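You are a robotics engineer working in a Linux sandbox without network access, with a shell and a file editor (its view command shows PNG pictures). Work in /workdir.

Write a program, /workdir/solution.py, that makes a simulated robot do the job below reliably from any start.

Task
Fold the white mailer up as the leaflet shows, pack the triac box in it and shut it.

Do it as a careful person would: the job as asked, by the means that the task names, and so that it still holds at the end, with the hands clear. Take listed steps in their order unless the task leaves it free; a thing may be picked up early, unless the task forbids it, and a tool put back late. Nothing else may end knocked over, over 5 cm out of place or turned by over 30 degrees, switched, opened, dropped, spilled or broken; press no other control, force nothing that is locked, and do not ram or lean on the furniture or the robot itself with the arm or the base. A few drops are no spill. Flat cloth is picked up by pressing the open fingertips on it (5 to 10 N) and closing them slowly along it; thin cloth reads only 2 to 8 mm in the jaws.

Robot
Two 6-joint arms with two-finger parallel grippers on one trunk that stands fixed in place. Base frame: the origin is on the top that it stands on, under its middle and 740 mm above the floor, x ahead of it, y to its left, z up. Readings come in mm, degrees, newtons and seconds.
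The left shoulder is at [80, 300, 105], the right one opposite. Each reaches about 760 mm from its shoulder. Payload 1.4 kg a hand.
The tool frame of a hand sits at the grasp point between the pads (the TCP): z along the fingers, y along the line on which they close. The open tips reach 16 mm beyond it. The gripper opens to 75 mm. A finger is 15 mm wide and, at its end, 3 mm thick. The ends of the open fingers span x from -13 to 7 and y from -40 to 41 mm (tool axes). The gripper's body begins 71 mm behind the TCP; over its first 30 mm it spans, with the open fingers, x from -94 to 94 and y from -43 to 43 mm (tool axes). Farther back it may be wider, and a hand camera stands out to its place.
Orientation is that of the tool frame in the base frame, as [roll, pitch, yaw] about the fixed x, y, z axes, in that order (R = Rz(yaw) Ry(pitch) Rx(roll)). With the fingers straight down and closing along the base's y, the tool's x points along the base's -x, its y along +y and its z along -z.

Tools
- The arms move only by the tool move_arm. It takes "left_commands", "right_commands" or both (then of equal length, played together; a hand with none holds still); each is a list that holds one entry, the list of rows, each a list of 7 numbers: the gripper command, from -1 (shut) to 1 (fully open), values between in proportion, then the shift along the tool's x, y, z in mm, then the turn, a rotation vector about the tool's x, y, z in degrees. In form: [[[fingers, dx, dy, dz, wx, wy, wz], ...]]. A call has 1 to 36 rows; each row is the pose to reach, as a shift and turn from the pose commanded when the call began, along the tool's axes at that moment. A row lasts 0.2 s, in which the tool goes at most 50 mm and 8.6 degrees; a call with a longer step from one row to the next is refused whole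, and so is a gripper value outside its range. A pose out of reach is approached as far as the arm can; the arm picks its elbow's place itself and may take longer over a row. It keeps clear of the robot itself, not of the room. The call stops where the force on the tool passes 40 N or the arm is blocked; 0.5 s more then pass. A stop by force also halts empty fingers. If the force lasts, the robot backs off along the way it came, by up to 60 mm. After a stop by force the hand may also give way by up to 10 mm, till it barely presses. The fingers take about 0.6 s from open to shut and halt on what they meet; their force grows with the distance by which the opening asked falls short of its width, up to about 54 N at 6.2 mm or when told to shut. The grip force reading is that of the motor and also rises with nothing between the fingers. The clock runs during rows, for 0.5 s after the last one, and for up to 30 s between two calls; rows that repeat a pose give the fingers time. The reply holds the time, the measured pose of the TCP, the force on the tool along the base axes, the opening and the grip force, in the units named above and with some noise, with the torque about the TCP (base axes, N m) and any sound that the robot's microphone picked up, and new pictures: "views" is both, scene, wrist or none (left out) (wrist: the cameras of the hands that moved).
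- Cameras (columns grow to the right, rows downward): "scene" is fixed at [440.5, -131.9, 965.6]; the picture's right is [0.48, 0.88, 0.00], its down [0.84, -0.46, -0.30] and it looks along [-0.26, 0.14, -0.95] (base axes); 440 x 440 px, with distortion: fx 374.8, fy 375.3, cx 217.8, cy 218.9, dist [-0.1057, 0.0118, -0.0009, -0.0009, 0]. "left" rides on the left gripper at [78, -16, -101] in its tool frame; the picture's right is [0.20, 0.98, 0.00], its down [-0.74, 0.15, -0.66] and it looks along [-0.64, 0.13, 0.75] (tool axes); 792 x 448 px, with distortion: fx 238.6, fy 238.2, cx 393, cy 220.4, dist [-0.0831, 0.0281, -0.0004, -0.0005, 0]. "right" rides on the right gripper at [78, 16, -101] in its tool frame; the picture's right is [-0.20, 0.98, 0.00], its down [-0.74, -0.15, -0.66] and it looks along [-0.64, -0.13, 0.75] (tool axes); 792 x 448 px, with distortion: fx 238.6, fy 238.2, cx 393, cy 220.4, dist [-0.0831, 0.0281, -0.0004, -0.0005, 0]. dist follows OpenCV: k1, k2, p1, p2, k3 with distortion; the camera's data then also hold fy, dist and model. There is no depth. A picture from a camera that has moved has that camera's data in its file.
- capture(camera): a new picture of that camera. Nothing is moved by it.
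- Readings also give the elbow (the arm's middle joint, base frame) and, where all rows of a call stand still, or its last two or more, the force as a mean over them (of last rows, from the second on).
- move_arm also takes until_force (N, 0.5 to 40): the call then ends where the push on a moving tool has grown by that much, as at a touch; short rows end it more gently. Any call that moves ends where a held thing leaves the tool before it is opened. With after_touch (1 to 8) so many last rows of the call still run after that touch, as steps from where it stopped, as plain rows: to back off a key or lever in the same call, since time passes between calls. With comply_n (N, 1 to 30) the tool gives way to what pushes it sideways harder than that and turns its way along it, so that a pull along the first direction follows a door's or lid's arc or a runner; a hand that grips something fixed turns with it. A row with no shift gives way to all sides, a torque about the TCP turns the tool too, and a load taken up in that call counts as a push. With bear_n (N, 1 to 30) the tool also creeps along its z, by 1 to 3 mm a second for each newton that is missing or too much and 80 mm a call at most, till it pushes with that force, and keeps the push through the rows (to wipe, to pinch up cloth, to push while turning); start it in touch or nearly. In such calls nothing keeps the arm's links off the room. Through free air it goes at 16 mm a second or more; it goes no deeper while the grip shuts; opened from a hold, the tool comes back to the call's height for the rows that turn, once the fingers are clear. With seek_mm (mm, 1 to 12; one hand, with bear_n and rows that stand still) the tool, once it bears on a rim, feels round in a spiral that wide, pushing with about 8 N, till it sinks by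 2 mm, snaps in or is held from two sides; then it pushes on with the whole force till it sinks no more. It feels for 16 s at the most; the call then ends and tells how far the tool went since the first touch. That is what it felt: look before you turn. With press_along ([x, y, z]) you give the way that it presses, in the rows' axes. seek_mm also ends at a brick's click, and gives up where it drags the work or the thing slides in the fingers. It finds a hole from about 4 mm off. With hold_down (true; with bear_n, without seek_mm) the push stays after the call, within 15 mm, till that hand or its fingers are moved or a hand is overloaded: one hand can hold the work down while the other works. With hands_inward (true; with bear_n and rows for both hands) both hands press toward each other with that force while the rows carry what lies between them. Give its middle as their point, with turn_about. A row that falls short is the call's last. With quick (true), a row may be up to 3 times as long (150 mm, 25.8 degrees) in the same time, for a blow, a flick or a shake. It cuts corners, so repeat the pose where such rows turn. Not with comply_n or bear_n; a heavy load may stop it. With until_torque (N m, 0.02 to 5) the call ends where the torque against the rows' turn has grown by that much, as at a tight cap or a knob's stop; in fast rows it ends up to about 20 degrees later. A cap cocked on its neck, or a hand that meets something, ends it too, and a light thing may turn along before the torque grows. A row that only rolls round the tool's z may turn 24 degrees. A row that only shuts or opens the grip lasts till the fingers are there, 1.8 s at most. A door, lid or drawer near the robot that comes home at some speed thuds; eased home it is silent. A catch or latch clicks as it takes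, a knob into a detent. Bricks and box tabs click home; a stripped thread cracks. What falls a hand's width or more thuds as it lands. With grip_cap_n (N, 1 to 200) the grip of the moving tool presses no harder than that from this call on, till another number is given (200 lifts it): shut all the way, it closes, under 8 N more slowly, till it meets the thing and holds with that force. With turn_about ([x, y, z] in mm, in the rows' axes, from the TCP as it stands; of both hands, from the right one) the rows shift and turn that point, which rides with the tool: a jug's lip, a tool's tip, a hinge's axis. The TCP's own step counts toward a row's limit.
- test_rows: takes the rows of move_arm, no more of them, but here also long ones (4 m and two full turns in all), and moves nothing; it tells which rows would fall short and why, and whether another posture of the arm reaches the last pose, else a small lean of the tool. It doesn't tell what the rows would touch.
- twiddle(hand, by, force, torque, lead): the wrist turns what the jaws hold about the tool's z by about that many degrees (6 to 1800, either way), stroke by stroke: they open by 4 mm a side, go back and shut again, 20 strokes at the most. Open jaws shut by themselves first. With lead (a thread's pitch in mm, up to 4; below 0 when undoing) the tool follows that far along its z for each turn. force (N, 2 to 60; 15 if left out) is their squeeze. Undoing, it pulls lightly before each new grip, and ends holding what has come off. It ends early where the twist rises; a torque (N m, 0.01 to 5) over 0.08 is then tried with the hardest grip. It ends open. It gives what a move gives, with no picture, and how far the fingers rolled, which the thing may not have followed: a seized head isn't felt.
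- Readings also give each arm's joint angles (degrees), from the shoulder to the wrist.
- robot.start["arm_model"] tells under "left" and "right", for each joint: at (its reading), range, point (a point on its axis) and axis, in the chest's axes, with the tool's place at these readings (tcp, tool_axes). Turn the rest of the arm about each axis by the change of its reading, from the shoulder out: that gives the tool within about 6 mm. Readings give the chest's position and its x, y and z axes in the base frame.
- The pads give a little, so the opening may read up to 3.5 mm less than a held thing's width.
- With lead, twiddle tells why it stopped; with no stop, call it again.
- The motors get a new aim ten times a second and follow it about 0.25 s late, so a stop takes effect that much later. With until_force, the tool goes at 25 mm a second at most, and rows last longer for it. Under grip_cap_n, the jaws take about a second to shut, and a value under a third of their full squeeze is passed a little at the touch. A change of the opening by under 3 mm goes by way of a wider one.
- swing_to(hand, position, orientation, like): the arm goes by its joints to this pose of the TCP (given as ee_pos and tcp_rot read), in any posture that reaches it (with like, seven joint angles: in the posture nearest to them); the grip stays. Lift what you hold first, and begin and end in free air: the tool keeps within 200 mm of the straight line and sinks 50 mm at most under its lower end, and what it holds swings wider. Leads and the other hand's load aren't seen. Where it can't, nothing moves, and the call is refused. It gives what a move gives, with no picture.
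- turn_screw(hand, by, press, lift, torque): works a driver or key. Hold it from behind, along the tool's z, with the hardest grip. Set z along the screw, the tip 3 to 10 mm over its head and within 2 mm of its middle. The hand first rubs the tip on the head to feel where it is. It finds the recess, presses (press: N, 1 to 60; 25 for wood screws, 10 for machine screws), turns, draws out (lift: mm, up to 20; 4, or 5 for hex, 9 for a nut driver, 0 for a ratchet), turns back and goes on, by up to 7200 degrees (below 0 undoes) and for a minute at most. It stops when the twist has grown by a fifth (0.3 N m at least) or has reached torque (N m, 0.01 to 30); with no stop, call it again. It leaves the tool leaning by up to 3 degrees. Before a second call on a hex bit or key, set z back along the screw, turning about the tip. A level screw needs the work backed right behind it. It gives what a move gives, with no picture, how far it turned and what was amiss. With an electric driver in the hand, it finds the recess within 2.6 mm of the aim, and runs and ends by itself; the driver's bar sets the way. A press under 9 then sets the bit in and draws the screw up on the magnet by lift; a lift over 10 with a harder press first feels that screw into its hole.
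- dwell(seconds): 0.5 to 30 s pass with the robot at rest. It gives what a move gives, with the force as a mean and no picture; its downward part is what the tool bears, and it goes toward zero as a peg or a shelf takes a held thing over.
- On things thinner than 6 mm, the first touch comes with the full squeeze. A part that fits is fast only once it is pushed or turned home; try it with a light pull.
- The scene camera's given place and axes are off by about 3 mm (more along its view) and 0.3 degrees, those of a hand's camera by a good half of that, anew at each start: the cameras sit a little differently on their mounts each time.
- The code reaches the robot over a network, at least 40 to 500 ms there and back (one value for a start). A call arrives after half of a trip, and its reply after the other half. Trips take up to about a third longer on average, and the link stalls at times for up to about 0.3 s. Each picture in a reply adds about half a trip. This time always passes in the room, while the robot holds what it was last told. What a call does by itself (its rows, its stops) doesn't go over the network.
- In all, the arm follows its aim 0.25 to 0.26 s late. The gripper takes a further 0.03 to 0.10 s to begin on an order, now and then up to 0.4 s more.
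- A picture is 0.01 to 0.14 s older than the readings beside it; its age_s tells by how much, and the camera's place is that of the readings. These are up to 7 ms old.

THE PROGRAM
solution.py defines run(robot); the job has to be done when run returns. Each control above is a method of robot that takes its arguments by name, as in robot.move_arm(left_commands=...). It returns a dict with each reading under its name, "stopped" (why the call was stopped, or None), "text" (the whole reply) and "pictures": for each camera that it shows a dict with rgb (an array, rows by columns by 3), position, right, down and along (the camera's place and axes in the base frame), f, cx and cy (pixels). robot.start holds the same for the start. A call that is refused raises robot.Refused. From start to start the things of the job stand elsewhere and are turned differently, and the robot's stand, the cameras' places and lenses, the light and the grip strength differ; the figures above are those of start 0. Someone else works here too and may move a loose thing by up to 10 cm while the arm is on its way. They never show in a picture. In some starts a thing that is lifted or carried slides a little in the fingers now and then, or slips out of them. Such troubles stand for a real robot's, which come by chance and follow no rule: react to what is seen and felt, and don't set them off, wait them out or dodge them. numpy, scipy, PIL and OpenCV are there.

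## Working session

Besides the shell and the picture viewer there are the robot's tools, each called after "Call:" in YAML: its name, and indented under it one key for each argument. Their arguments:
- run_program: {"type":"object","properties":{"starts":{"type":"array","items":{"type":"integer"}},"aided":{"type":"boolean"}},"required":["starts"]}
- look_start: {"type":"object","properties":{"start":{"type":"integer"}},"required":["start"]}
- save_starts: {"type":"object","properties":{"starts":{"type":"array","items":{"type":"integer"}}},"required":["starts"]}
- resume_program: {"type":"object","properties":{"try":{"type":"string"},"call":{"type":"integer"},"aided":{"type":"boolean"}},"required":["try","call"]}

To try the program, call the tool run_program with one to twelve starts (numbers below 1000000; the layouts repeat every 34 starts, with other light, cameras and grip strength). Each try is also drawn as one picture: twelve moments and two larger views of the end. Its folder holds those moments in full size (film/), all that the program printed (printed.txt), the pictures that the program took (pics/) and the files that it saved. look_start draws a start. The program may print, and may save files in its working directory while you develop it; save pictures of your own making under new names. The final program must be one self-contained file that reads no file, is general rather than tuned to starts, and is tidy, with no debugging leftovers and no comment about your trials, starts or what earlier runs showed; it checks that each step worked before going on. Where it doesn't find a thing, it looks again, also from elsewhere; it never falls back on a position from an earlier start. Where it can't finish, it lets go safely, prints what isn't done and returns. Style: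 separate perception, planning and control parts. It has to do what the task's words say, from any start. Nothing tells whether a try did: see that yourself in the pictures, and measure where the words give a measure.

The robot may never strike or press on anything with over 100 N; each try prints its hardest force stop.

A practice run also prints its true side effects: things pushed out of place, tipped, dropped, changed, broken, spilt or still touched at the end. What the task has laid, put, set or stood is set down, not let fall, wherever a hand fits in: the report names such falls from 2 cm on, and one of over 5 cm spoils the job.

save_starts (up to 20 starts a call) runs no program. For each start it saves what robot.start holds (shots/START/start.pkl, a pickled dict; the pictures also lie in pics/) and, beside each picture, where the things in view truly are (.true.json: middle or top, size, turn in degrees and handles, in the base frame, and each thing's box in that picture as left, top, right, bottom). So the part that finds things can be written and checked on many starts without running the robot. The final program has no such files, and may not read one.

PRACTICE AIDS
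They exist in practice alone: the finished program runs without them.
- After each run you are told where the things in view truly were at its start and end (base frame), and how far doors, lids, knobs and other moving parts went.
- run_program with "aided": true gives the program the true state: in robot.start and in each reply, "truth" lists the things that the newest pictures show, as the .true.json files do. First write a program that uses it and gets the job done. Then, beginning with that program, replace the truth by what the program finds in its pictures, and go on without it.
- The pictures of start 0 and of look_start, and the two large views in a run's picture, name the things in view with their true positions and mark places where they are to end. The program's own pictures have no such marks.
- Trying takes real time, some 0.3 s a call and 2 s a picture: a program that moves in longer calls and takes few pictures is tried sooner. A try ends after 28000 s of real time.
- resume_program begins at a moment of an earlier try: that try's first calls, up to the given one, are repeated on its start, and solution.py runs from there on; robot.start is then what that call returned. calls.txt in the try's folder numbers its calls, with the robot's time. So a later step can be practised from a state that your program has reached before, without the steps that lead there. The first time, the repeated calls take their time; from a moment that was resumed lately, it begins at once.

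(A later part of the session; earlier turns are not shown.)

```bash
cd /workdir; cat src/p3_planning.py
```

```text
# ======================================================================================
# Planning: where the hands go. Keys lie in the mailer's frame and are written for the
# right hand; the left hand takes their mirror image.
# ======================================================================================

Key = namedtuple("Key", "turn place force width tip", defaults=((0, 0, 0), None, TIP))
Target = namedtuple("Target", "tool force width tip", defaults=((0, 0, 0), None, TIP))

DOWN = np.diag([1.0, -1, -1])
WALL_GRIP = np.array([40, -52.5, 26])


def along(out, forward=0):
    """Fingers down and closing along y, camera outward; the body leans out and to the front by so much."""
    return turned(forward * X) @ turned(out * Y) @ DOWN


def across(out, forward=0):
    """Fingers down and closing along x, camera to the front; the body leans out and to the front by so much."""
    return turned(out * Y) @ turned(forward * X) @ turned(-90 * Z) @ DOWN


def moved(key, shift, **changes):
    return key._replace(place=np.add(key.place, shift), **changes)


def target_of(key, frame, side=RIGHT):
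    mirror, swap = np.diag([side, 1, 1]), np.diag([1, side, 1])
    turn, tip = mirror @ key.turn @ swap, swap @ key.tip
    tool = frame @ pose(turn, mirror @ key.place - turn @ tip)
    return Target(tool, frame[:3, :3] @ mirror @ key.force, key.width, tip)


def panel_point(name, angles, point):
    """Where a point of the flat pattern's right half is, and which way the inside of its panel faces."""
    frame = panel_poses(angles, RIGHT_HALF)[name]
    return apply(frame, point), frame[:3, 2]


# ---- Free space -----------------------------------------------------------------------

SIDEWAYS = 435    # the arms keep this near the robot's middle, except to fetch a thing
ROUND_THINGS = 165  # the room that is left round a thing


def rest_target(side):
    return target_of(Key(turned(180 * Z) @ along(10), (340, -290 * side, 130), width=FULLY_OPEN), np.eye(4))


def room_for(side, joints, sideways=SIDEWAYS):
    """The least room of a posture: in mm to the post, the arms and the room, a joint's degree counting 4."""
    arm = posture(side, joints)
    hand = outer_points(side, arm)
    room = [4 * np.min([joints - JOINT_LOW, JOINT_HIGH - joints]), 4 * (joints[2] - 20), hand[:, 0].min() + 90,
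            sideways - abs(arm.points[2, 1]) - 50, sideways - np.abs(hand[:, 1]).max(), 230 - (side * hand[:, 1]).max()]
    forearm = np.linspace(arm.points[2], arm.points[4], 8)
    for points, girth, obstacles in ((hand, 0, [*POST, *arm_links(arm)[:2]]), (forearm, 40, POST)):
        for start, end, radius in obstacles:
            span = np.subtract(end, start)
            share = np.clip((points - start) @ span / (span @ span), 0, 1)
            room.append(np.linalg.norm(points - start - np.outer(share, span), axis=1).min() - radius - girth)
    return min(room)


@lru_cache
def finger_points(width):
    return np.concatenate([filled(part) for part in hand_parts(RIGHT, width)[0][:-2]])


def room_at_foot(side, target):
    points = apply(target.tool, finger_points(target.width or TRIAC_SIZE[1])) * (1, -side, 1)
    return 2 * np.linalg.norm(points - np.clip(points, *BASE_ZONE), axis=1).min()


def room_along(side, targets, sideways=SIDEWAYS):
    return min(min(room_for(side, joints_for(side, target.tool), sideways), room_at_foot(side, target))
               for target in targets)


def arm_obstacles(side, joints):
    arm = posture(side, joints)
    wrist = pose(np.c_[arm.axes[3], np.cross(arm.axes[4], arm.axes[3]), arm.axes[4]], (arm.points[4] + arm.motor) / 2)
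    return [Obstacle(arm.tool, *box) for box in HAND_BOXES] + [Obstacle(wrist, (-32, -32, -50), (32, 32, 50))]


def clearance(side, joints, obstacles):
    points, gaps = outer_points(side, posture(side, joints)), []
    for frame, low, high in obstacles:
        local = apply(invert(frame), points)
        gaps.append(np.linalg.norm(local - np.clip(local, low, high), axis=1).min())
    return min(gaps)


def glide_is_free(side, start, end, obstacles):
    """Whether the way by the joints between two postures has room, and comes no nearer to things than its ends."""
    def margins(joints):
        height = outer_points(side, posture(side, joints))[:, 2].min()
        return np.array([clearance(side, joints, obstacles), height, room_for(side, joints, np.inf), room_for(side, joints)])

    least = np.min([(22, 45, 15, 15), margins(start) - 5, margins(end) - 5], 0)
    return all((margins(start + share * (end - start)) > least).all()
               for share in (0.5, 0.2, 0.8, 0.35, 0.65, 0.1, 0.9, 0.04, 0.96))


def detour(side, start, end, obstacles):
    """The targets to pass on a glide between two postures: none where the way is free, or none is found."""
    if glide_is_free(side, start, end, obstacles):
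        return []
    backed = [joints_for(side, posture(side, joints).tool @ pose(np.eye(3), -way * Z))
              for joints in (start, end) for way in (40, 90, 150)]
    stops = [joints for joints in backed if room_for(side, joints) > 15]
    stops += [joints for joints in view_postures(side)[0] if clearance(side, joints, obstacles) > 30]
    nodes = np.array([start, end] + stops)
    cost = (((nodes[:, None] - nodes) * (2, 2, 1.5, 1, 1, 0.6)) ** 2).sum(2) + 50 ** 2
    free = lru_cache(None)(lambda a, b: glide_is_free(side, nodes[a], nodes[b], obstacles))
    for _ in range(100):
        following, way = dijkstra(cost, indices=1, return_predecessors=True)[1], [0]
        while way[-1] != 1:
            way.append(following[way[-1]])
        blocked = [leg for leg in zip(way, way[1:]) if not free(*leg)]
        if not blocked:
            for node in way[1:-1]:
                if free(way[way.index(node) - 1], way[way.index(node) + 1]):
                    way.remove(node)
            return [Target(posture(side, nodes[node]).tool) for node in way[1:-1]]
        for a, b in blocked:
            cost[a, b] = cost[b, a] = 1e9
    return []


def way_out(side, joints, obstacles):
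    """The targets that draw the hand back from what it is near: along its fingers, or else more upward."""
    tool = posture(side, joints).tool
    if clearance(side, joints, obstacles) > 30 and tool[2, 3] > 70:
        return []
    backed = [[Target(pose(tool[:3, :3], tool[:3, 3] + 50 * unit(up * Z - tool[:3, 2])))] for up in (0, 1, 100)]
    return max(backed, key=lambda targets: min(room_along(side, targets), 10))


@lru_cache
def view_postures(side):
    """Postures that hold the hand over the table with its fingers more or less down."""
    found = []
    for joints in np.random.default_rng(0).uniform((-20, -25, 55, 0, 40, -105), (75, 50, 135, 80, 140, 105), (5000, 6)):
        tool = posture(side, joints).tool
        if tool[2, 2] < -0.5 and 110 < tool[2, 3] < 270 and tool[0, 3] < 450:
            hand = outer_points(side, posture(side, joints))
            if hand[:, 2].min() > 95 and (side * hand[:, 1]).max() < 160 and room_for(side, joints) > 35:
                found.append((joints, tool))
    return [np.array(column) for column in zip(*found)]


def view_targets(side, spots, count, obstacles):
    """Poses from which the hand's camera sees the spots well, as unlike each other as they can be."""
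    joints, tools = view_postures(side)
    eyes = tools @ HAND_CAMERA[side]
    x, y, z = np.moveaxis((spots - eyes[:, None, :3, 3]) @ eyes[:, :3, :3], -1, 0)
    shown = (np.abs(x) < 1.35 * z) & (y > -0.75 * z) & (y < np.where(np.abs(x) < 0.6 * z, -0.1, 0.4) * z)
    worth = shown * np.minimum(1, 220 / np.linalg.norm((x, y, z), axis=0))
    weights, novelty = np.ones(len(spots)), np.ones(len(joints))
    for _ in range(count):
        merit = worth @ weights * (1 + novelty)
        best = next(i for i in np.argsort(-merit) if clearance(side, joints[i], obstacles) > 50)
        weights *= 1 - 0.6 * shown[best]
        novelty = np.minimum(novelty, np.linalg.norm(joints - joints[best], axis=1) / 110)
        yield Target(tools[best], width=0)


def table_spots(xs, ys):
    return block(np.linspace(*xs, 5), np.linspace(*ys, 6), (0,))


# ---- Sliding the flat blank by a fingertip in one of its slots ------------------------

class Drag:
    """One way of dragging the blank from its place toward a goal."""
    PLAY = 11  # the fingertip turns so far in the slot before the blank follows

    def __init__(self, side, slot, facing, finger, start, goal, room):
        self.side, self.start, self.goal = side, start, goal
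        self.slot, self.outward = slot * SLOT * X, slot * X
        self.turn = turned(7 * finger * facing * Y) @ turned(90 * facing * Z) @ DOWN
        self.tip = np.array([-0.5, finger * (FULLY_OPEN / 2 + 1.2), TIP[2]])
        self.share = 0
        for share in np.linspace(0, 1, 11):
            if room_along(side, [self.target(share, 1, twist=self.twist(share)), self.target(share, 30)]) < room:
                break
            self.share = share

    def place(self, share):
        change = np.subtract(self.goal, self.start)
        return self.start + np.r_[change[:2] * min(1, 2 * share), wrapped(change[2]) * share]

    def twist(self, share):
        return np.sign(wrapped(self.goal[2] - self.start[2])) * min(self.PLAY, 100 * share)

    def target(self, share, height, shift=0, force=(0, 0, 0), twist=0):
        key = Key(turned(twist * Z) @ self.turn, self.slot + shift * self.outward + height * Z, force, FULLY_OPEN, self.tip)
        return target_of(key, on_table(*self.place(share)))

    def hover(self):
        return self.target(0, 32)

    def enter(self):
        return [self.target(0, 8, -2), self.target(0, 3, -2, -3 * Z),
                *(self.target(0, 2, shift, 2.5 * self.outward - 3 * Z) for shift in (0, 2, 4))]

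    def way(self):
        targets = []
        for share in np.linspace(0, self.share, 25)[1:]:
            step = self.target(share, 1).tool[:3, 3] - self.target(share - 0.01, 1).tool[:3, 3]
            pull = 2 * step / (np.linalg.norm(step) + 0.1) - 2.5 * Z
            targets.append(self.target(share, 1, twist=self.twist(share))._replace(force=pull))
        return targets + [self.target(self.share, 1, force=-2 * Z)]


def best_drag(start, goal):
    """The drag that gets farthest with room to spare; None if there is none."""
    for room in (24, 18, 10):
        drags = [Drag(side, slot, facing, finger, start, goal, room)
                 for side in SIDES for slot in SIDES for facing in SIDES for finger in SIDES]
        best = max(drags, key=lambda drag: 1000 * drag.share + min(80, room_along(
            drag.side, [drag.target(share, 1) for share in (0, drag.share / 2, drag.share)])))
        if best.share:
            return best
    return None


# ---- The triac box --------------------------------------------------------------------

Grasp = namedtuple("Grasp", "lean offset opening")  # offset: how far along the box from its middle


def triac_key(grasp, place, force=(0, 0, 0), width=None):
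    return Key(along(grasp.lean), place + grasp.offset * X, force, width)


def triac_target(place, grasp, lift, width=None):
    """The hand round the triac box at a place (x, y, yaw), lifted by so much."""
    return target_of(triac_key(grasp, (9 + lift) * Z, width=width), on_table(*place))


def triac_way(side, places, grasp):
    """Low over the table from place to place, in arcs round the arm's base."""
    base = np.array([60, -300 * side])
    polar = []
    for x, y, yaw in places:
        bearing = np.degrees(np.arctan2(y - base[1], x - base[0]))
        polar.append((np.linalg.norm((x, y) - base), bearing, wrapped(yaw - bearing - 180)))
    way = np.concatenate([np.linspace(start, end, 6) for start, end in zip(polar, polar[1:])])
    return [triac_target((*(base + radius * np.array(cos_sin(bearing))), roll + bearing + 180), grasp, 9)
            for radius, bearing, roll in way]


def triac_plan(side, place, routes, leans):
    """The grasp and the places to pass, with the most room for picking the triac box up and carrying it."""
    sideways = max(SIDEWAYS, abs(place[1]) + ROUND_THINGS)

    def merit(choice):
        grasp, places = choice
        ways = [triac_target(places[0], grasp, lift, grasp.opening) for lift in (75, 0)], triac_way(side, places, grasp)
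        return sum(min(room_along(side, way, sideways), 30) for way in ways) - abs(grasp.lean) / 3 - abs(grasp.offset) / 5

    grips = [(0, FULLY_OPEN)]
    if room_at_foot(side, triac_target(place, Grasp(0, 0, 0), 0, FULLY_OPEN)) < 60:
        grips += [(offset, 65) for offset in (-32, -20, 20, 32)]
    return max(((Grasp(lean, *grip), [(place[0], place[1], place[2] + flip), *route])
                for flip in (0, 180) for lean in leans for grip in grips for route in routes), key=merit)


# ---- Carrying the mailer by its front wall ---------------------------------------------

def work_place(edge, worker):
    """Where the mailer lies, its lid away from the robot, for this hand to work on its side."""
    return np.array([min(255, edge - 50), 43 * worker - 13, 270])


def carry_way(side, lean, start, end):
    return [target_of(Key(along(lean), WALL_GRIP + lift * Z), blend(start, end, share), side)
            for share, lift in [(share, 8) for share in np.linspace(0, 1, 12)] + [(1, 0)]]


def best_carrier(start, end, preferred):
    """The hand and its lean with the most room for carrying the mailer from one frame to another."""
    def merit(choice):
        return min(room_along(choice[0], carry_way(*choice, start, end)), 25) + 10 * (choice[0] == preferred)

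    return max(((side, lean) for side in SIDES for lean in (30, 15)), key=merit)


# ---- The long walls; these keys lie in a frame whose x points at the wall -------------

LongWall = namedtuple("LongWall", "name side y radius leans press_lean press")
BACK_WALL = LongWall("back", RIGHT, 0, 38, (62, 56, 37), 30, 17)
FRONT_WALL = LongWall("front", LEFT, 70, 39, (55, 55, 55), 55, 15.5)


def wall_key(wall, angle, force=0, outward_force=0, inset=0):
    """The shut fingertips on the outside of a long wall that stands at this angle."""
    cos, sin = cos_sin(angle)
    outward, inward = np.array([cos, 0, sin]), np.array([-sin, 0, cos])
    place = (HALF_WIDTH, wall.y, CARD / 2) + (wall.radius - inset) * outward - 3.5 * inward
    return Key(across(np.interp(angle, (48, 85, 135), wall.leans)), place, force * inward + outward_force * outward, 0)


def wall_press_key(wall, angle, force):
    """Pressing down on the wall at a slant at which neither the fingers slip on it nor the mailer on the table."""
    cos, sin = cos_sin((180 - angle) / 2)
    lean = wall.press_lean if angle > 140 else wall.leans[-1]
    return wall_key(wall, angle)._replace(turn=across(lean), force=force * np.array([-sin, 0, -cos]))


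def wall_contact(tip):
    """The angle of the long wall that the fingertips lean on, and their distance from its hinge."""
    x, z = tip[0] - HALF_WIDTH, tip[2] - CARD / 2
    return np.degrees(np.arctan2(z, x) + 2.5 / np.hypot(x, z)), np.hypot(x, z)


def lid_lever_key(angle, force):
    """Under the wing that overhangs the table, which levers lid and back wall up."""
    cos, sin = cos_sin(angle)
    return Key(across(57), (HALF_WIDTH + 118 * cos, 98, 118 * sin), force * np.array([-sin, 0, cos]), 0)


# ---- Ears, side walls, wings and flap -------------------------------------------------

STAND_BY = Key(along(25), (140, -20, 120))
OVER_THE_BOX = Key(along(18, 18), (45, -25, 90))
OVER_THE_WALL = Key(across(38, 5), (84.5, -14, 58), width=0, tip=(0, -2.3, TIP[2]))


def ear_key(name, angles, angle, force=0, radius=40, gap=3):
    """The shut fingertips on the outside of an ear."""
    at_back = name == "back ear"
    place, inward = panel_point(name, {**angles, name: angle}, (EAR_HINGE + radius, 74 if at_back else -74, -gap))
    if at_back:
        turn = along(42, 28) if angle > 40 else along(50, 12 * (angle > 0))
    else:
        turn = along(np.interp(angle, (0, 60), (28, 45)))
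    return Key(turn, place, force * inward, 0)


def inner_wall_point(outer, top, inner, gap):
    return panel_point("inner wall", {"outer wall": outer, "wall top": top, "inner wall": inner}, (174, -7, -gap))


def side_lift_key(outer, top=8, width=0, gap=1.5):
    """A fingertip behind the inner wall raises the side; at the end the jaws open to straddle it."""
    place, inward = inner_wall_point(outer, top, 8, gap)
    turn = turned(15 * (outer < 70) * Z) @ across(54, np.interp(outer, (16, 40, 62, 85, 91), (0, 5, 12, 20, 28)))
    return Key(turn, place, min(2.5, outer / 20) * inward * (gap < 2), width, (0, width / 2 + 1.2, TIP[2]))


def side_hook_key(outer):
    """The lower finger behind an outer wall whose inner wall is already curled over, and lies in the open jaws."""
    place, _ = panel_point("outer wall", {"outer wall": outer}, (HALF_LENGTH + 30, -7, -3))
    return Key(across(50, 36), place, width=70, tip=(0, -35, TIP[2]))


def roll_over_keys():
    """One finger comes to lie on the outer wall while the other rolls the inner wall down into the box."""
    keys = []
    for top, inner, lean, force, outside in ((52, 10, 50, 3, 95.5), (74, 10, 40, 3, 92.5), (96, 10, 30, 3, 90.5),
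                                             (96, 27, 16, 3, 90.5), (96, 43, 3, 2, 90.5), (96, 57, -8, 1, 90.5)):
        place, inward = inner_wall_point(91, top, inner, 0)
        (cos, sin), reach = cos_sin(lean), outside - place[0]
        width = reach / cos if lean > 0 else reach * cos - (50 - place[2]) * sin
        keys.append(Key(across(lean, 36), place, force * inward, width, (0, width / 2, TIP[2])))
    return keys


def pinch_key(lean, x, z, press=0, width=0):
    """The jaws astride the doubled side wall."""
    return Key(across(lean, 36), (x, -7, z), -press * Z, width)


def wing_key(angles, angle, force=0, width=50, gap=0, radius=28):
    """The front finger pushes the wing round; the other stays behind the lid, so that they can pinch both."""
    yaw = np.interp(angle, (30, 90), (22, 0))
    gap += 1.2 + 9 * np.tan(np.radians(max(0, yaw + 10 - angle)))
    pushed = np.interp(angle, (0, 10, 50, 100), (0, 1, 1, 0)) * (force > 0)
    angles = {"wing": angle, "lid": angles["lid"] + 3 * pushed, "back": angles["back"] + (91 - angles["back"]) * pushed}
    place, inward = panel_point("wing", angles, (WING_HINGE + radius, LID_HINGE + 38, -gap))
    return Key(turned(-yaw * Z) @ along(65), place, force * inward, width, (-7, width / 2 + 1.2, TIP[2]))


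def flap_key(angles, angle, top, width=None, back_off=0):
    """The jaws on the tuck flap; the lid leans back as the flap is rolled over to its top angle."""
    lid = np.interp(angle, (30, top), (angles["lid"], -20))
    place, _ = panel_point("flap", {**angles, "flap": angle, "lid": lid}, (45, FLAP_HINGE + 25, CARD / 2))
    turn = along(48, angle + lid + angles["back"] - 90)
    return Key(turn, place - back_off * turn[:, 2], np.interp(angle, (62, 82), (0, 3)) * Y, width)


# ---- Shutting the lid -----------------------------------------------------------------

TUCK_WAY = ((10, 76), (18, 86), (26, 96), (34, 106), (41, 113), (47, 116),
            (52, 117), (57, 117), (63, 116), (68, 114), (73, 110))  # angles of lid and flap
TUCK_WIDTH, TUCK_X, TUCK_LEVER = 35, -25, 26
BACK_SLACK, BACK_STOP = 83, 91.5  # the back wall has play between these angles once the sides are locked
LID_AXIS = np.array([0, 50.3, 49.6])


def tuck_key(angles, flap_moment=0, lid_moment=0, gap=0, trim=(0, 0)):
    """The front finger on the flap, bending it under while it brings the lid down; moments in N mm."""
    place, inward = panel_point("flap", angles, (TUCK_X, FLAP_HINGE + TUCK_LEVER, -gap))
    _, shutting = panel_point("lid", angles, (0, 0, 0))
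    depth, push = FLAP_HINGE - LID_HINGE, flap_moment / TUCK_LEVER
    rest = lid_moment - push * (depth * cos_sin(angles["flap"])[0] + TUCK_LEVER)
    radial = unit((place - LID_AXIS) * (0, 1, 1))
    force = push * inward + (rest / 85 * shutting if rest > 0 else rest / depth * np.cross(inward, X))
    force += trim[1] * np.cross(X, radial) - trim[0] * radial
    return Key(along(40, max(angles["lid"] - 33, -5)), place, force, TUCK_WIDTH, (5, TUCK_WIDTH / 2, TIP[2]))


def about_lid_axis(point):
    """Distance from the lid's hinge, and the angle forward of the vertical."""
    _, y, z = np.subtract(point, LID_AXIS)
    return np.array([np.hypot(y, z), np.degrees(np.arctan2(-y, z))])


def lid_key(lid, forward, width, force):
    """The rear finger on top of the lid."""
    place, shutting = panel_point("lid", {"back": BACK_STOP, "lid": lid}, (TUCK_X, LID_HINGE + 78, 0))
    return Key(along(40, forward), place, force * shutting, width, (5, -width / 2, TIP[2]))
```

```bash
cd /workdir; cat src/p4_control.py; sed -n 1,330p src/p5_job.py
```

```text
# ======================================================================================
# Control: soft arms that are told where to rest and how hard to push
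# ======================================================================================

class Setback(Exception):
    """A step did not go as it should."""


class OutOfReach(Setback):
    """The arm could not follow a row."""


class Arms:
    """Turns targets into the rows of move_arm, allowing for the joints' errors and their give."""

    def __init__(self, robot, tracker):
        self.robot, self.tracker, self.reply = robot, tracker, robot.start
        self.command = {side: self.told(side) for side in SIDES}
        self.opening = {side: min(self.width(side), FULLY_OPEN) for side in SIDES}
        self.adrift, self.clicks = set(), 0

    def told(self, side):
        turn = Rotation.from_euler("xyz", self.reply[HAND[side] + "_tcp_rot"], degrees=True)
        return pose(turn.as_matrix(), self.reply[HAND[side] + "_ee_pos"])

    def width(self, side):
        return self.reply[HAND[side] + "_grip_width"]

    def joints(self, side):
        """The joints as read, with what the gears give under the hand's weight and its push."""
        read = joints_for(side, self.told(side))
        return read + sag(side, read) - (joints_for(side, self.command[side]) - read) * GEAR_GIVE / SERVO_GIVE

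    def tool(self, side):
        return posture(side, self.joints(side) + self.tracker.joint_error(side)).tool

    def motor_joints(self, side, target):
        """The joints to ask for, so that the hand rests at the target and pushes with its force."""
        joints = joints_for(side, target.tool)
        push = joint_torques(posture(side, joints), target.tip, target.force)
        return joints - self.tracker.joint_error(side) - sag(side, joints) + push * (SERVO_GIVE + GEAR_GIVE)

    def move(self, side, targets, **options):
        """Go through the targets in straight lines."""
        way, width = [], self.opening[side]
        for target in targets:
            width = width if target.width is None else target.width
            way.append((posture(side, self.motor_joints(side, target)).tool, width))
        self.play(side, way, **options)

    def glide(self, side, target):
        """Go to a target through free air by the joints."""
        start, end = joints_for(side, self.command[side]), self.motor_joints(side, target)
        count = int(np.abs(end - start).max() / 6) + 2
        widths = np.linspace(self.opening[side], self.opening[side] if target.width is None else target.width, count)
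        way = [(posture(side, joints).tool, width) for joints, width in zip(np.linspace(start, end, count), widths)]
        try:
            self.play(side, way[1:], step=45, turn=8.3, hold=2)
        except OutOfReach:
            self.swing(side, way[-1][0])
            self.grip(side, widths[-1])
        if side in self.adrift:
            with suppress(self.robot.Refused):
                self.swing(side, self.command[side])

    def swing(self, side, tool):
        """Let the robot find its way to a pose; this also makes its commanded pose the one that is kept here."""
        angles = Rotation.from_matrix(tool[:3, :3]).as_euler("xyz", degrees=True)
        self.reply = self.robot.swing_to(hand=HAND[side], position=tool[:3, 3].tolist(), orientation=angles.tolist(),
                                         like=list(self.reply[HAND[side] + "_joint angles"]))
        self.command[side] = tool
        self.adrift.discard(side)

    def grip(self, side, width, **options):
        self.play(side, [(self.command[side], width)], hold=3, **options)

    def relax(self, side):
        """Stop pushing."""
        self.play(side, [(self.told(side), self.opening[side])])

    def wait(self, seconds):
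        self.reply = self.robot.dwell(seconds=seconds)

    def play(self, side, way, step=20, turn=7, hold=0, carrying=False, **options):
        """Send (pose, opening) pairs as rows of at most so many mm and degrees; hold repeats the last."""
        rows, (last, last_width) = [], (self.command[side], self.opening[side])
        for tool, width in way:
            length = max(np.linalg.norm(tool[:3, 3] - last[:3, 3]) / step, np.linalg.norm(turn_between(last, tool)) / turn)
            shares = np.linspace(0, 1, int(length) + 2)[1:]
            rows += [(blend(last, tool, share), last_width + share * (width - last_width)) for share in shares]
            last, last_width = tool, width
        rows += rows[-1:] * hold
        for first in range(0, len(rows), 36):
            stopped = self.send(side, rows[first:first + 36], options)
            if stopped and (carrying or "held thing" not in stopped):
                raise Setback(stopped)
            if stopped:
                done = first + int(re.search(r"row (\d+)", stopped).group(1)) - 1
                return self.play(side, rows[done:], step, turn, carrying=True, **options)

    def send(self, side, rows, options):
        start = self.command[side]
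        commands = [[float(np.clip(2 * width / FULLY_OPEN - 1, -1, 1)), *apply(invert(start), tool[:3, 3]).tolist(),
                     *turn_between(start, tool).tolist()] for tool, width in rows]
        self.reply = self.robot.move_arm(**{HAND[side] + "_commands": [commands]}, **options)
        self.command[side], self.opening[side] = rows[-1]
        self.clicks += len(re.findall(r"heard.*click", self.reply["text"]))
        stopped = self.reply["stopped"]
        short = re.search(r"out of reach.*", self.reply["text"])
        if stopped or short:
            for halted in SIDES if stopped and "held thing" not in stopped else [side]:
                self.command[halted] = self.told(halted)
                self.adrift.add(halted)
        if short and not stopped:
            raise OutOfReach(short.group())
        return stopped

    def view(self, camera):
        picture = self.robot.capture(camera=CAMERA[camera])["pictures"][CAMERA[camera]]
        joints = {side: self.joints(side) for side in SIDES}
        told = None
        if camera != SCENE:
            self.tracker.follow_arm(camera, joints[camera])
            told = self.told(camera)
        return self.tracker.view(camera, picture, told, joints, {side: self.width(side) for side in SIDES})


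# ======================================================================================
# The job: the leaflet's steps, each checked and tried again where it did not work
# ======================================================================================

class Job:
    TRIES = 3

    def __init__(self, robot):
        self.tracker = Tracker()
        self.arms = Arms(robot, self.tracker)
        self.quarter = 0      # the keys' frame is turned by this from the mailer's
        self.edge = None      # how far ahead the table ends
        self.triac = None     # where the triac box lies on the table, if that is known
        self.holder = None    # the hand that holds the front wall, with the frame and lean of its grip

    def steps(self):
        return [("find the mailer", self.find_mailer),
                ("make room for the mailer", self.park_triac),
                ("slide the mailer to the table's edge", self.slide_to_edge),
                ("raise the back wall", self.raise_back_wall),
                ("raise the front wall", self.raise_front_wall),
                ("fold the left ears in", lambda: self.fold_ears(LEFT)),
                ("fold the left side wall", lambda: self.fold_side(LEFT)),
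                ("fold the right ears in", lambda: self.fold_ears(RIGHT)),
                ("fold the right side wall", lambda: self.fold_side(RIGHT)),
                ("pack the triac box", self.pack),
                ("bend the left wing", lambda: self.bend_wing(LEFT)),
                ("bend the right wing", lambda: self.bend_wing(RIGHT)),
                ("bend the tuck flap", self.bend_flap),
                ("shut the lid", self.shut_lid)]

    def run(self):
        steps = self.steps()
        for number, (name, step) in enumerate(steps):
            if not self.attempt(name, step):
                print("Not done:", "; ".join(name for name, _ in steps[number:]))
                return
        print("The mailer is folded, packed and shut.")

    def attempt(self, name, step):
        for number in range(self.TRIES):
            try:
                if number:
                    self.tracker.loosen(15, 6, 6)
                    self.survey()
                step()
                return True
            except (Setback, self.arms.robot.Refused) as trouble:
                print(f"Setback at '{name}': {trouble}")
                self.let_go()
        return False

    # ---- Moving and looking

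    def frame(self):
        x, y, yaw = self.tracker.place()
        return on_table(x, y, yaw + self.quarter)

    def angle(self, name, side=RIGHT):
        return self.tracker.angles()[own(side, name)]

    def angles(self, side):
        return {name: self.angle(name, side) for name in list(RIGHT_HALF)[1:]}

    def expect(self, side, name, angle, spread):
        self.tracker.expect_fold(own(side, name), angle, spread)

    def measure(self, side, name):
        """The angle of a fold; unless it is known, this hand looks at it from one place after another."""
        name = own(side, name)
        if self.tracker.spreads()[name] > 2:
            seen = False
            for _ in self.tour(side, self.tracker.landmarks(name), 4):
                seen |= self.look(side)
                if self.tracker.spreads()[name] < 2:
                    break
            if not seen:
                raise Setback("the mailer is not where it should be")
        return self.tracker.angles()[name]

    def check(self, side, name, low, high):
        angle = self.measure(side, name)
        if not low <= angle <= high:
            raise Setback(f"the {own(side, name)} stands at {angle:.0f} degrees")

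    def tip(self, side, tip=TIP):
        """Where a point of the hand is, in the terms of that hand's keys."""
        return apply(invert(self.frame()) @ self.arms.tool(side), np.multiply(tip, (1, side, 1))) * (side, 1, 1)

    def go(self, side, *keys, frame=None, **options):
        frame = self.frame() if frame is None else frame
        self.arms.move(side, [target_of(key, frame, side) for key in keys], **options)

    def obstacles(self, side):
        return self.tracker.obstacles() + arm_obstacles(-side, self.arms.joints(-side) + self.tracker.joint_error(-side))

    def travel(self, side, target):
        """Glide to a target, round the mailer and the other hand."""
        for stop in detour(side, self.arms.joints(side), joints_for(side, target.tool), self.obstacles(side)) + [target]:
            self.arms.glide(side, stop)

    def tour(self, side, spots, count):
        """Bring the hand to one pose after another from which it sees the spots."""
        for target in view_targets(side, spots, count, self.obstacles(side)):
            self.travel(side, target)
            yield

    def rest(self, side):
        self.travel(side, rest_target(side))

    def look(self, camera, search=False):
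        """Take a picture and bring the mailer's place and folds up to date; tells whether it was seen."""
        view = self.arms.view(camera)
        return (not search and self.tracker.update(view)) or self.tracker.update(view, search=True)

    def approach(self, side, key):
        """Glide to a key in free air and look from there; follow the mailer if it has moved."""
        for _ in range(3):
            aim = target_of(key, self.frame(), side)
            self.travel(side, aim)
            if not self.look(side) and not self.look(SCENE):
                raise Setback("the mailer is not where it should be")
            if np.linalg.norm(target_of(key, self.frame(), side).tool[:3, 3] - aim.tool[:3, 3]) < 15:
                return

    def overlook(self, side, count=1):
        """Look at the mailer from above; tells whether it was seen."""
        return sum(self.look(side) for _ in self.tour(side, self.tracker.landmarks(), count)) > 0

    def locate(self):
        """Search the whole table for the mailer."""
        self.tracker.expect_place(self.tracker.place(), 300, 90)
        if self.look(SCENE, search=True):
            return
        for side in (RIGHT, LEFT):
            found = any(self.look(SCENE, search=True) or self.look(side, search=True)
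                        for _ in self.tour(side, table_spots((80, 330), (50 * side, -330 * side)), 3))
            self.rest(side)
            if found:
                return
        raise Setback("the mailer is not to be seen")

    def survey(self, count=1):
        """Look at the mailer with each hand in turn, which also shows the errors of that arm."""
        for side in sorted(SIDES, key=lambda side: side * self.tracker.place()[1]):
            if not self.overlook(side, count):
                self.locate()
                self.overlook(side, count)
            self.rest(side)

    def let_go(self):
        """Open what grips, draw both hands back along their fingers and bring them to rest."""
        self.holder = None
        for side in SIDES:
            try:
                self.arms.relax(side)
                self.arms.grip(side, min(self.arms.width(side) + 14, FULLY_OPEN), grip_cap_n=200)
                self.arms.move(side, way_out(side, self.arms.joints(side), self.tracker.obstacles()))
                self.rest(side)
            except (Setback, self.arms.robot.Refused) as trouble:
                print(f"The {HAND[side]} hand could not be drawn back: {trouble}")

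    # ---- Finding things and making room

    def find_mailer(self):
        self.locate()
        self.survey(4)

    def find_edge(self):
        for side in SIDES:
            for _ in self.tour(side, np.r_[table_spots((280, 400), (-120, 220)), self.tracker.landmarks()], 2):
                view = self.arms.view(side)
                self.tracker.update(view)
                edge, length = table_edge(view, self.tracker.eye(view))
                if length > 100:
                    self.rest(side)
                    return edge
            self.rest(side)
        raise Setback("the table's edge is not to be seen")

    def see_triac(self, camera, guess, reach, least=0.45):
        view = self.arms.view(camera)
        eye = self.tracker.eye(view)
        view.hide(eye, self.tracker.solids(self.tracker.mailer()))
        found = match_triac(view, eye, guess, reach)
        if found.score > least:
            self.triac = np.array(found[1:])
        return found.score > least

    def confirm_triac(self):
        side, (x, y, _) = self.triac_side(), self.triac
        spots = table_spots((x - 70, x + 70), (y - 70, y + 70))
        return any(self.see_triac(side, (x, y), 40, 0.38) for _ in self.tour(side, spots, 2))

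    def find_triac(self):
        """Search with the scene camera, then with the hands; what is found gets a closer look."""
        if self.see_triac(SCENE, (170, 0), 620, 0.35) and self.confirm_triac():
            return
        for side in SIDES:
            self.rest(-side)
            for y in (-190 * side, -460 * side):
                for _ in self.tour(side, table_spots((40, 300), (y - 140, y + 140)), 3):
                    if self.see_triac(side, (170, y), 220, 0.27) and self.triac_side() == side and self.confirm_triac():
                        return
        raise Setback("the triac box is not to be seen")

    def triac_side(self):
        return LEFT if self.triac[1] > 0 else RIGHT

    def parking_spot(self, side):
        return min(230, self.edge - 65), -350 * side

    def pick_triac(self, routes, leans):
        """Grip the triac box; gives the hand, its grasp and the places along the best route."""
        for _ in range(4):
            side, expected = self.triac_side(), self.triac
            grasp, places = triac_plan(side, expected, routes(side), leans)
            self.travel(side, triac_target(places[0], grasp, 75, grasp.opening))
            if not self.see_triac(side, expected[:2], 40):
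                self.find_triac()
            elif np.linalg.norm(self.triac[:2] - expected[:2]) < 20 and abs(wrapped(2 * (self.triac[2] - expected[2]))) < 30:
                break
        else:
            raise Setback("the triac box is not where it was seen")
        places[0] = (*self.triac[:2], places[0][2] + wrapped(2 * (self.triac[2] - places[0][2])) / 2)
        with suppress(OutOfReach):
            self.arms.move(side, [triac_target(places[0], grasp, lift) for lift in (40, 0)], step=14, hold=1)
        self.arms.grip(side, 0, grip_cap_n=20)
        self.check_triac_held(side)
        return side, grasp, places

    def check_triac_held(self, side):
        if abs(self.arms.width(side) - TRIAC_SIZE[1] + 2) > 6:
            raise Setback("the triac box is not in the hand")

    def park_triac(self):
        """Set the triac box aside if it lies where the mailer is to be worked on."""
        self.edge = self.edge or self.find_edge()
        self.find_triac()
        if abs(self.triac[1]) < 330:
            side, grasp, places = self.pick_triac(lambda side: [[(*self.parking_spot(side), yaw)] for yaw in (0, 180)],
                                                  (0, -10, -20, 15, 30))
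            self.arms.move(side, triac_way(side, places, grasp) + [triac_target(places[-1], grasp, -1)], hold=1, carrying=True)
            self.check_triac_held(side)
            self.arms.grip(side, FULLY_OPEN, grip_cap_n=200)
            self.triac = np.array(places[-1])
            self.arms.move(side, [triac_target(places[-1], grasp, 75)])
        self.rest(self.triac_side())

    def slide_to_edge(self):
        """Turn the blank so that one row of ears and a wing overhang the table, where fingers get under them."""
        goal = np.array([self.edge - 50, 38, 180])
        for miss in ((0, 0), (0, 0), (2, 2), (-2, -2), (2, -2), (-2, 2), (0, 0)):
            off = self.tracker.place() - goal
            if -7 < off[0] < 9 and abs(off[1]) < 15 and abs(wrapped(off[2])) < 4:
                return
            self.drag(goal, miss)
        raise Setback("the blank does not follow the finger")

    def drag(self, goal, miss):
        """Drag the blank toward the goal; the finger aims beside the slot by the miss that is allowed for."""
        plan = best_drag(self.tracker.place(), goal)
        if plan is None:
            raise Setback("no slot of the blank is within reach")
        side = plan.side
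        self.travel(side, plan.hover())
        seen = self.look(side)
        if seen and np.linalg.norm(self.tracker.place()[:2] - plan.start[:2]) < 15:
            plan.start = self.tracker.place() + (*miss, 0)
            self.arms.move(side, plan.enter(), step=10, hold=1)
            self.arms.move(side, plan.way(), step=8, turn=4, hold=1)
            self.arms.move(side, [plan.target(plan.share, height) for height in (2, 40)], step=10)
            self.tracker.expect_place(plan.place(plan.share), 5, 3)
        if not self.overlook(side):
            self.locate()
        self.rest(side)

    # ---- Front and back wall

    def hold_floor(self, side, turn, x, y, force):
        self.go(side, Key(turn, (x, y, 30), width=0), Key(turn, (x, y, 8)), step=14)
        self.go(side, Key(turn, (x, y, 1), -force * Z), step=12, hold=1)

    def push_wall_over(self, wall):
        """Push a long wall far over, harder where it lags, with the fingertips kept below its rim."""
        start, extra, outward = self.angle(wall.name), 0, 0.4
        if start > 30:
            self.go(wall.side, wall_key(wall, start - 20), step=12)
        for angle in np.linspace(start, 140, int((140 - start) / 17) + 2):
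            force = min(0.6 + 0.14 * (angle - start) + 1.2 * (start < 30), 6.1) + extra
            self.go(wall.side, wall_key(wall, angle, force, outward), step=8, hold=1)
            reached, radius = wall_contact(self.tip(wall.side))
            extra = np.clip(extra + 0.12 * (angle - reached), -2, 5)
            outward = np.clip(outward + 0.12 * (wall.radius - radius), -1.5, 1.5)
        self.expect(wall.side, wall.name, 80, 15)
        self.go(wall.side, wall_press_key(wall, 138, 9), step=5, hold=1)

    def crease_wall(self, wall, extra):
        """Press the wall far over for a while, so that it springs back no farther than upright."""
        self.go(wall.side, wall_press_key(wall, 143, 0.7 * wall.press), step=5, hold=2)
        for force in wall.press + extra + np.array([0, 2, 4]):
            self.go(wall.side, wall_press_key(wall, 148, force), step=5, hold=3)
            if wall_contact(self.tip(wall.side))[0] > 145:
                break
        self.expect(wall.side, wall.name, 86, 15)
        for side in SIDES:
            self.expect(side, wall.name + " ear", -13, 6)
        self.arms.wait(20)
        self.go(wall.side, *(wall_key(wall, angle, inset=3) for angle in (140, 130, 110, 90, 75)))
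        self.tracker.loosen(9, 4, 3)

    def lever_back_wall(self):
        self.approach(RIGHT, Key(across(57), (205, 98, 30), width=0))
        self.go(RIGHT, Key(across(57), (205, 98, -22)), Key(across(57), (172, 98, -22)), step=12, hold=1)
        self.expect(RIGHT, "back", 50, 15)
        self.go(RIGHT, *(lid_lever_key(angle, 1.8) for angle in (10, 25, 42, 60, 76, 90, 105)), step=14, hold=10)
        self.go(RIGHT, *(lid_lever_key(angle, 0) for angle in (90, 70, 50, 38)), Key(across(62), (140, 60, 45)))
        self.tracker.loosen(1.5, 1.5, 3)
        self.look(LEFT)

    def raise_back_wall(self):
        self.quarter = 90
        if self.angle("back") < 20:
            self.slide_to_edge()
            self.survey(2)
        holding = across(49)
        for extra in (0, 2, 4):
            if self.measure(LEFT, "back") >= 82:
```

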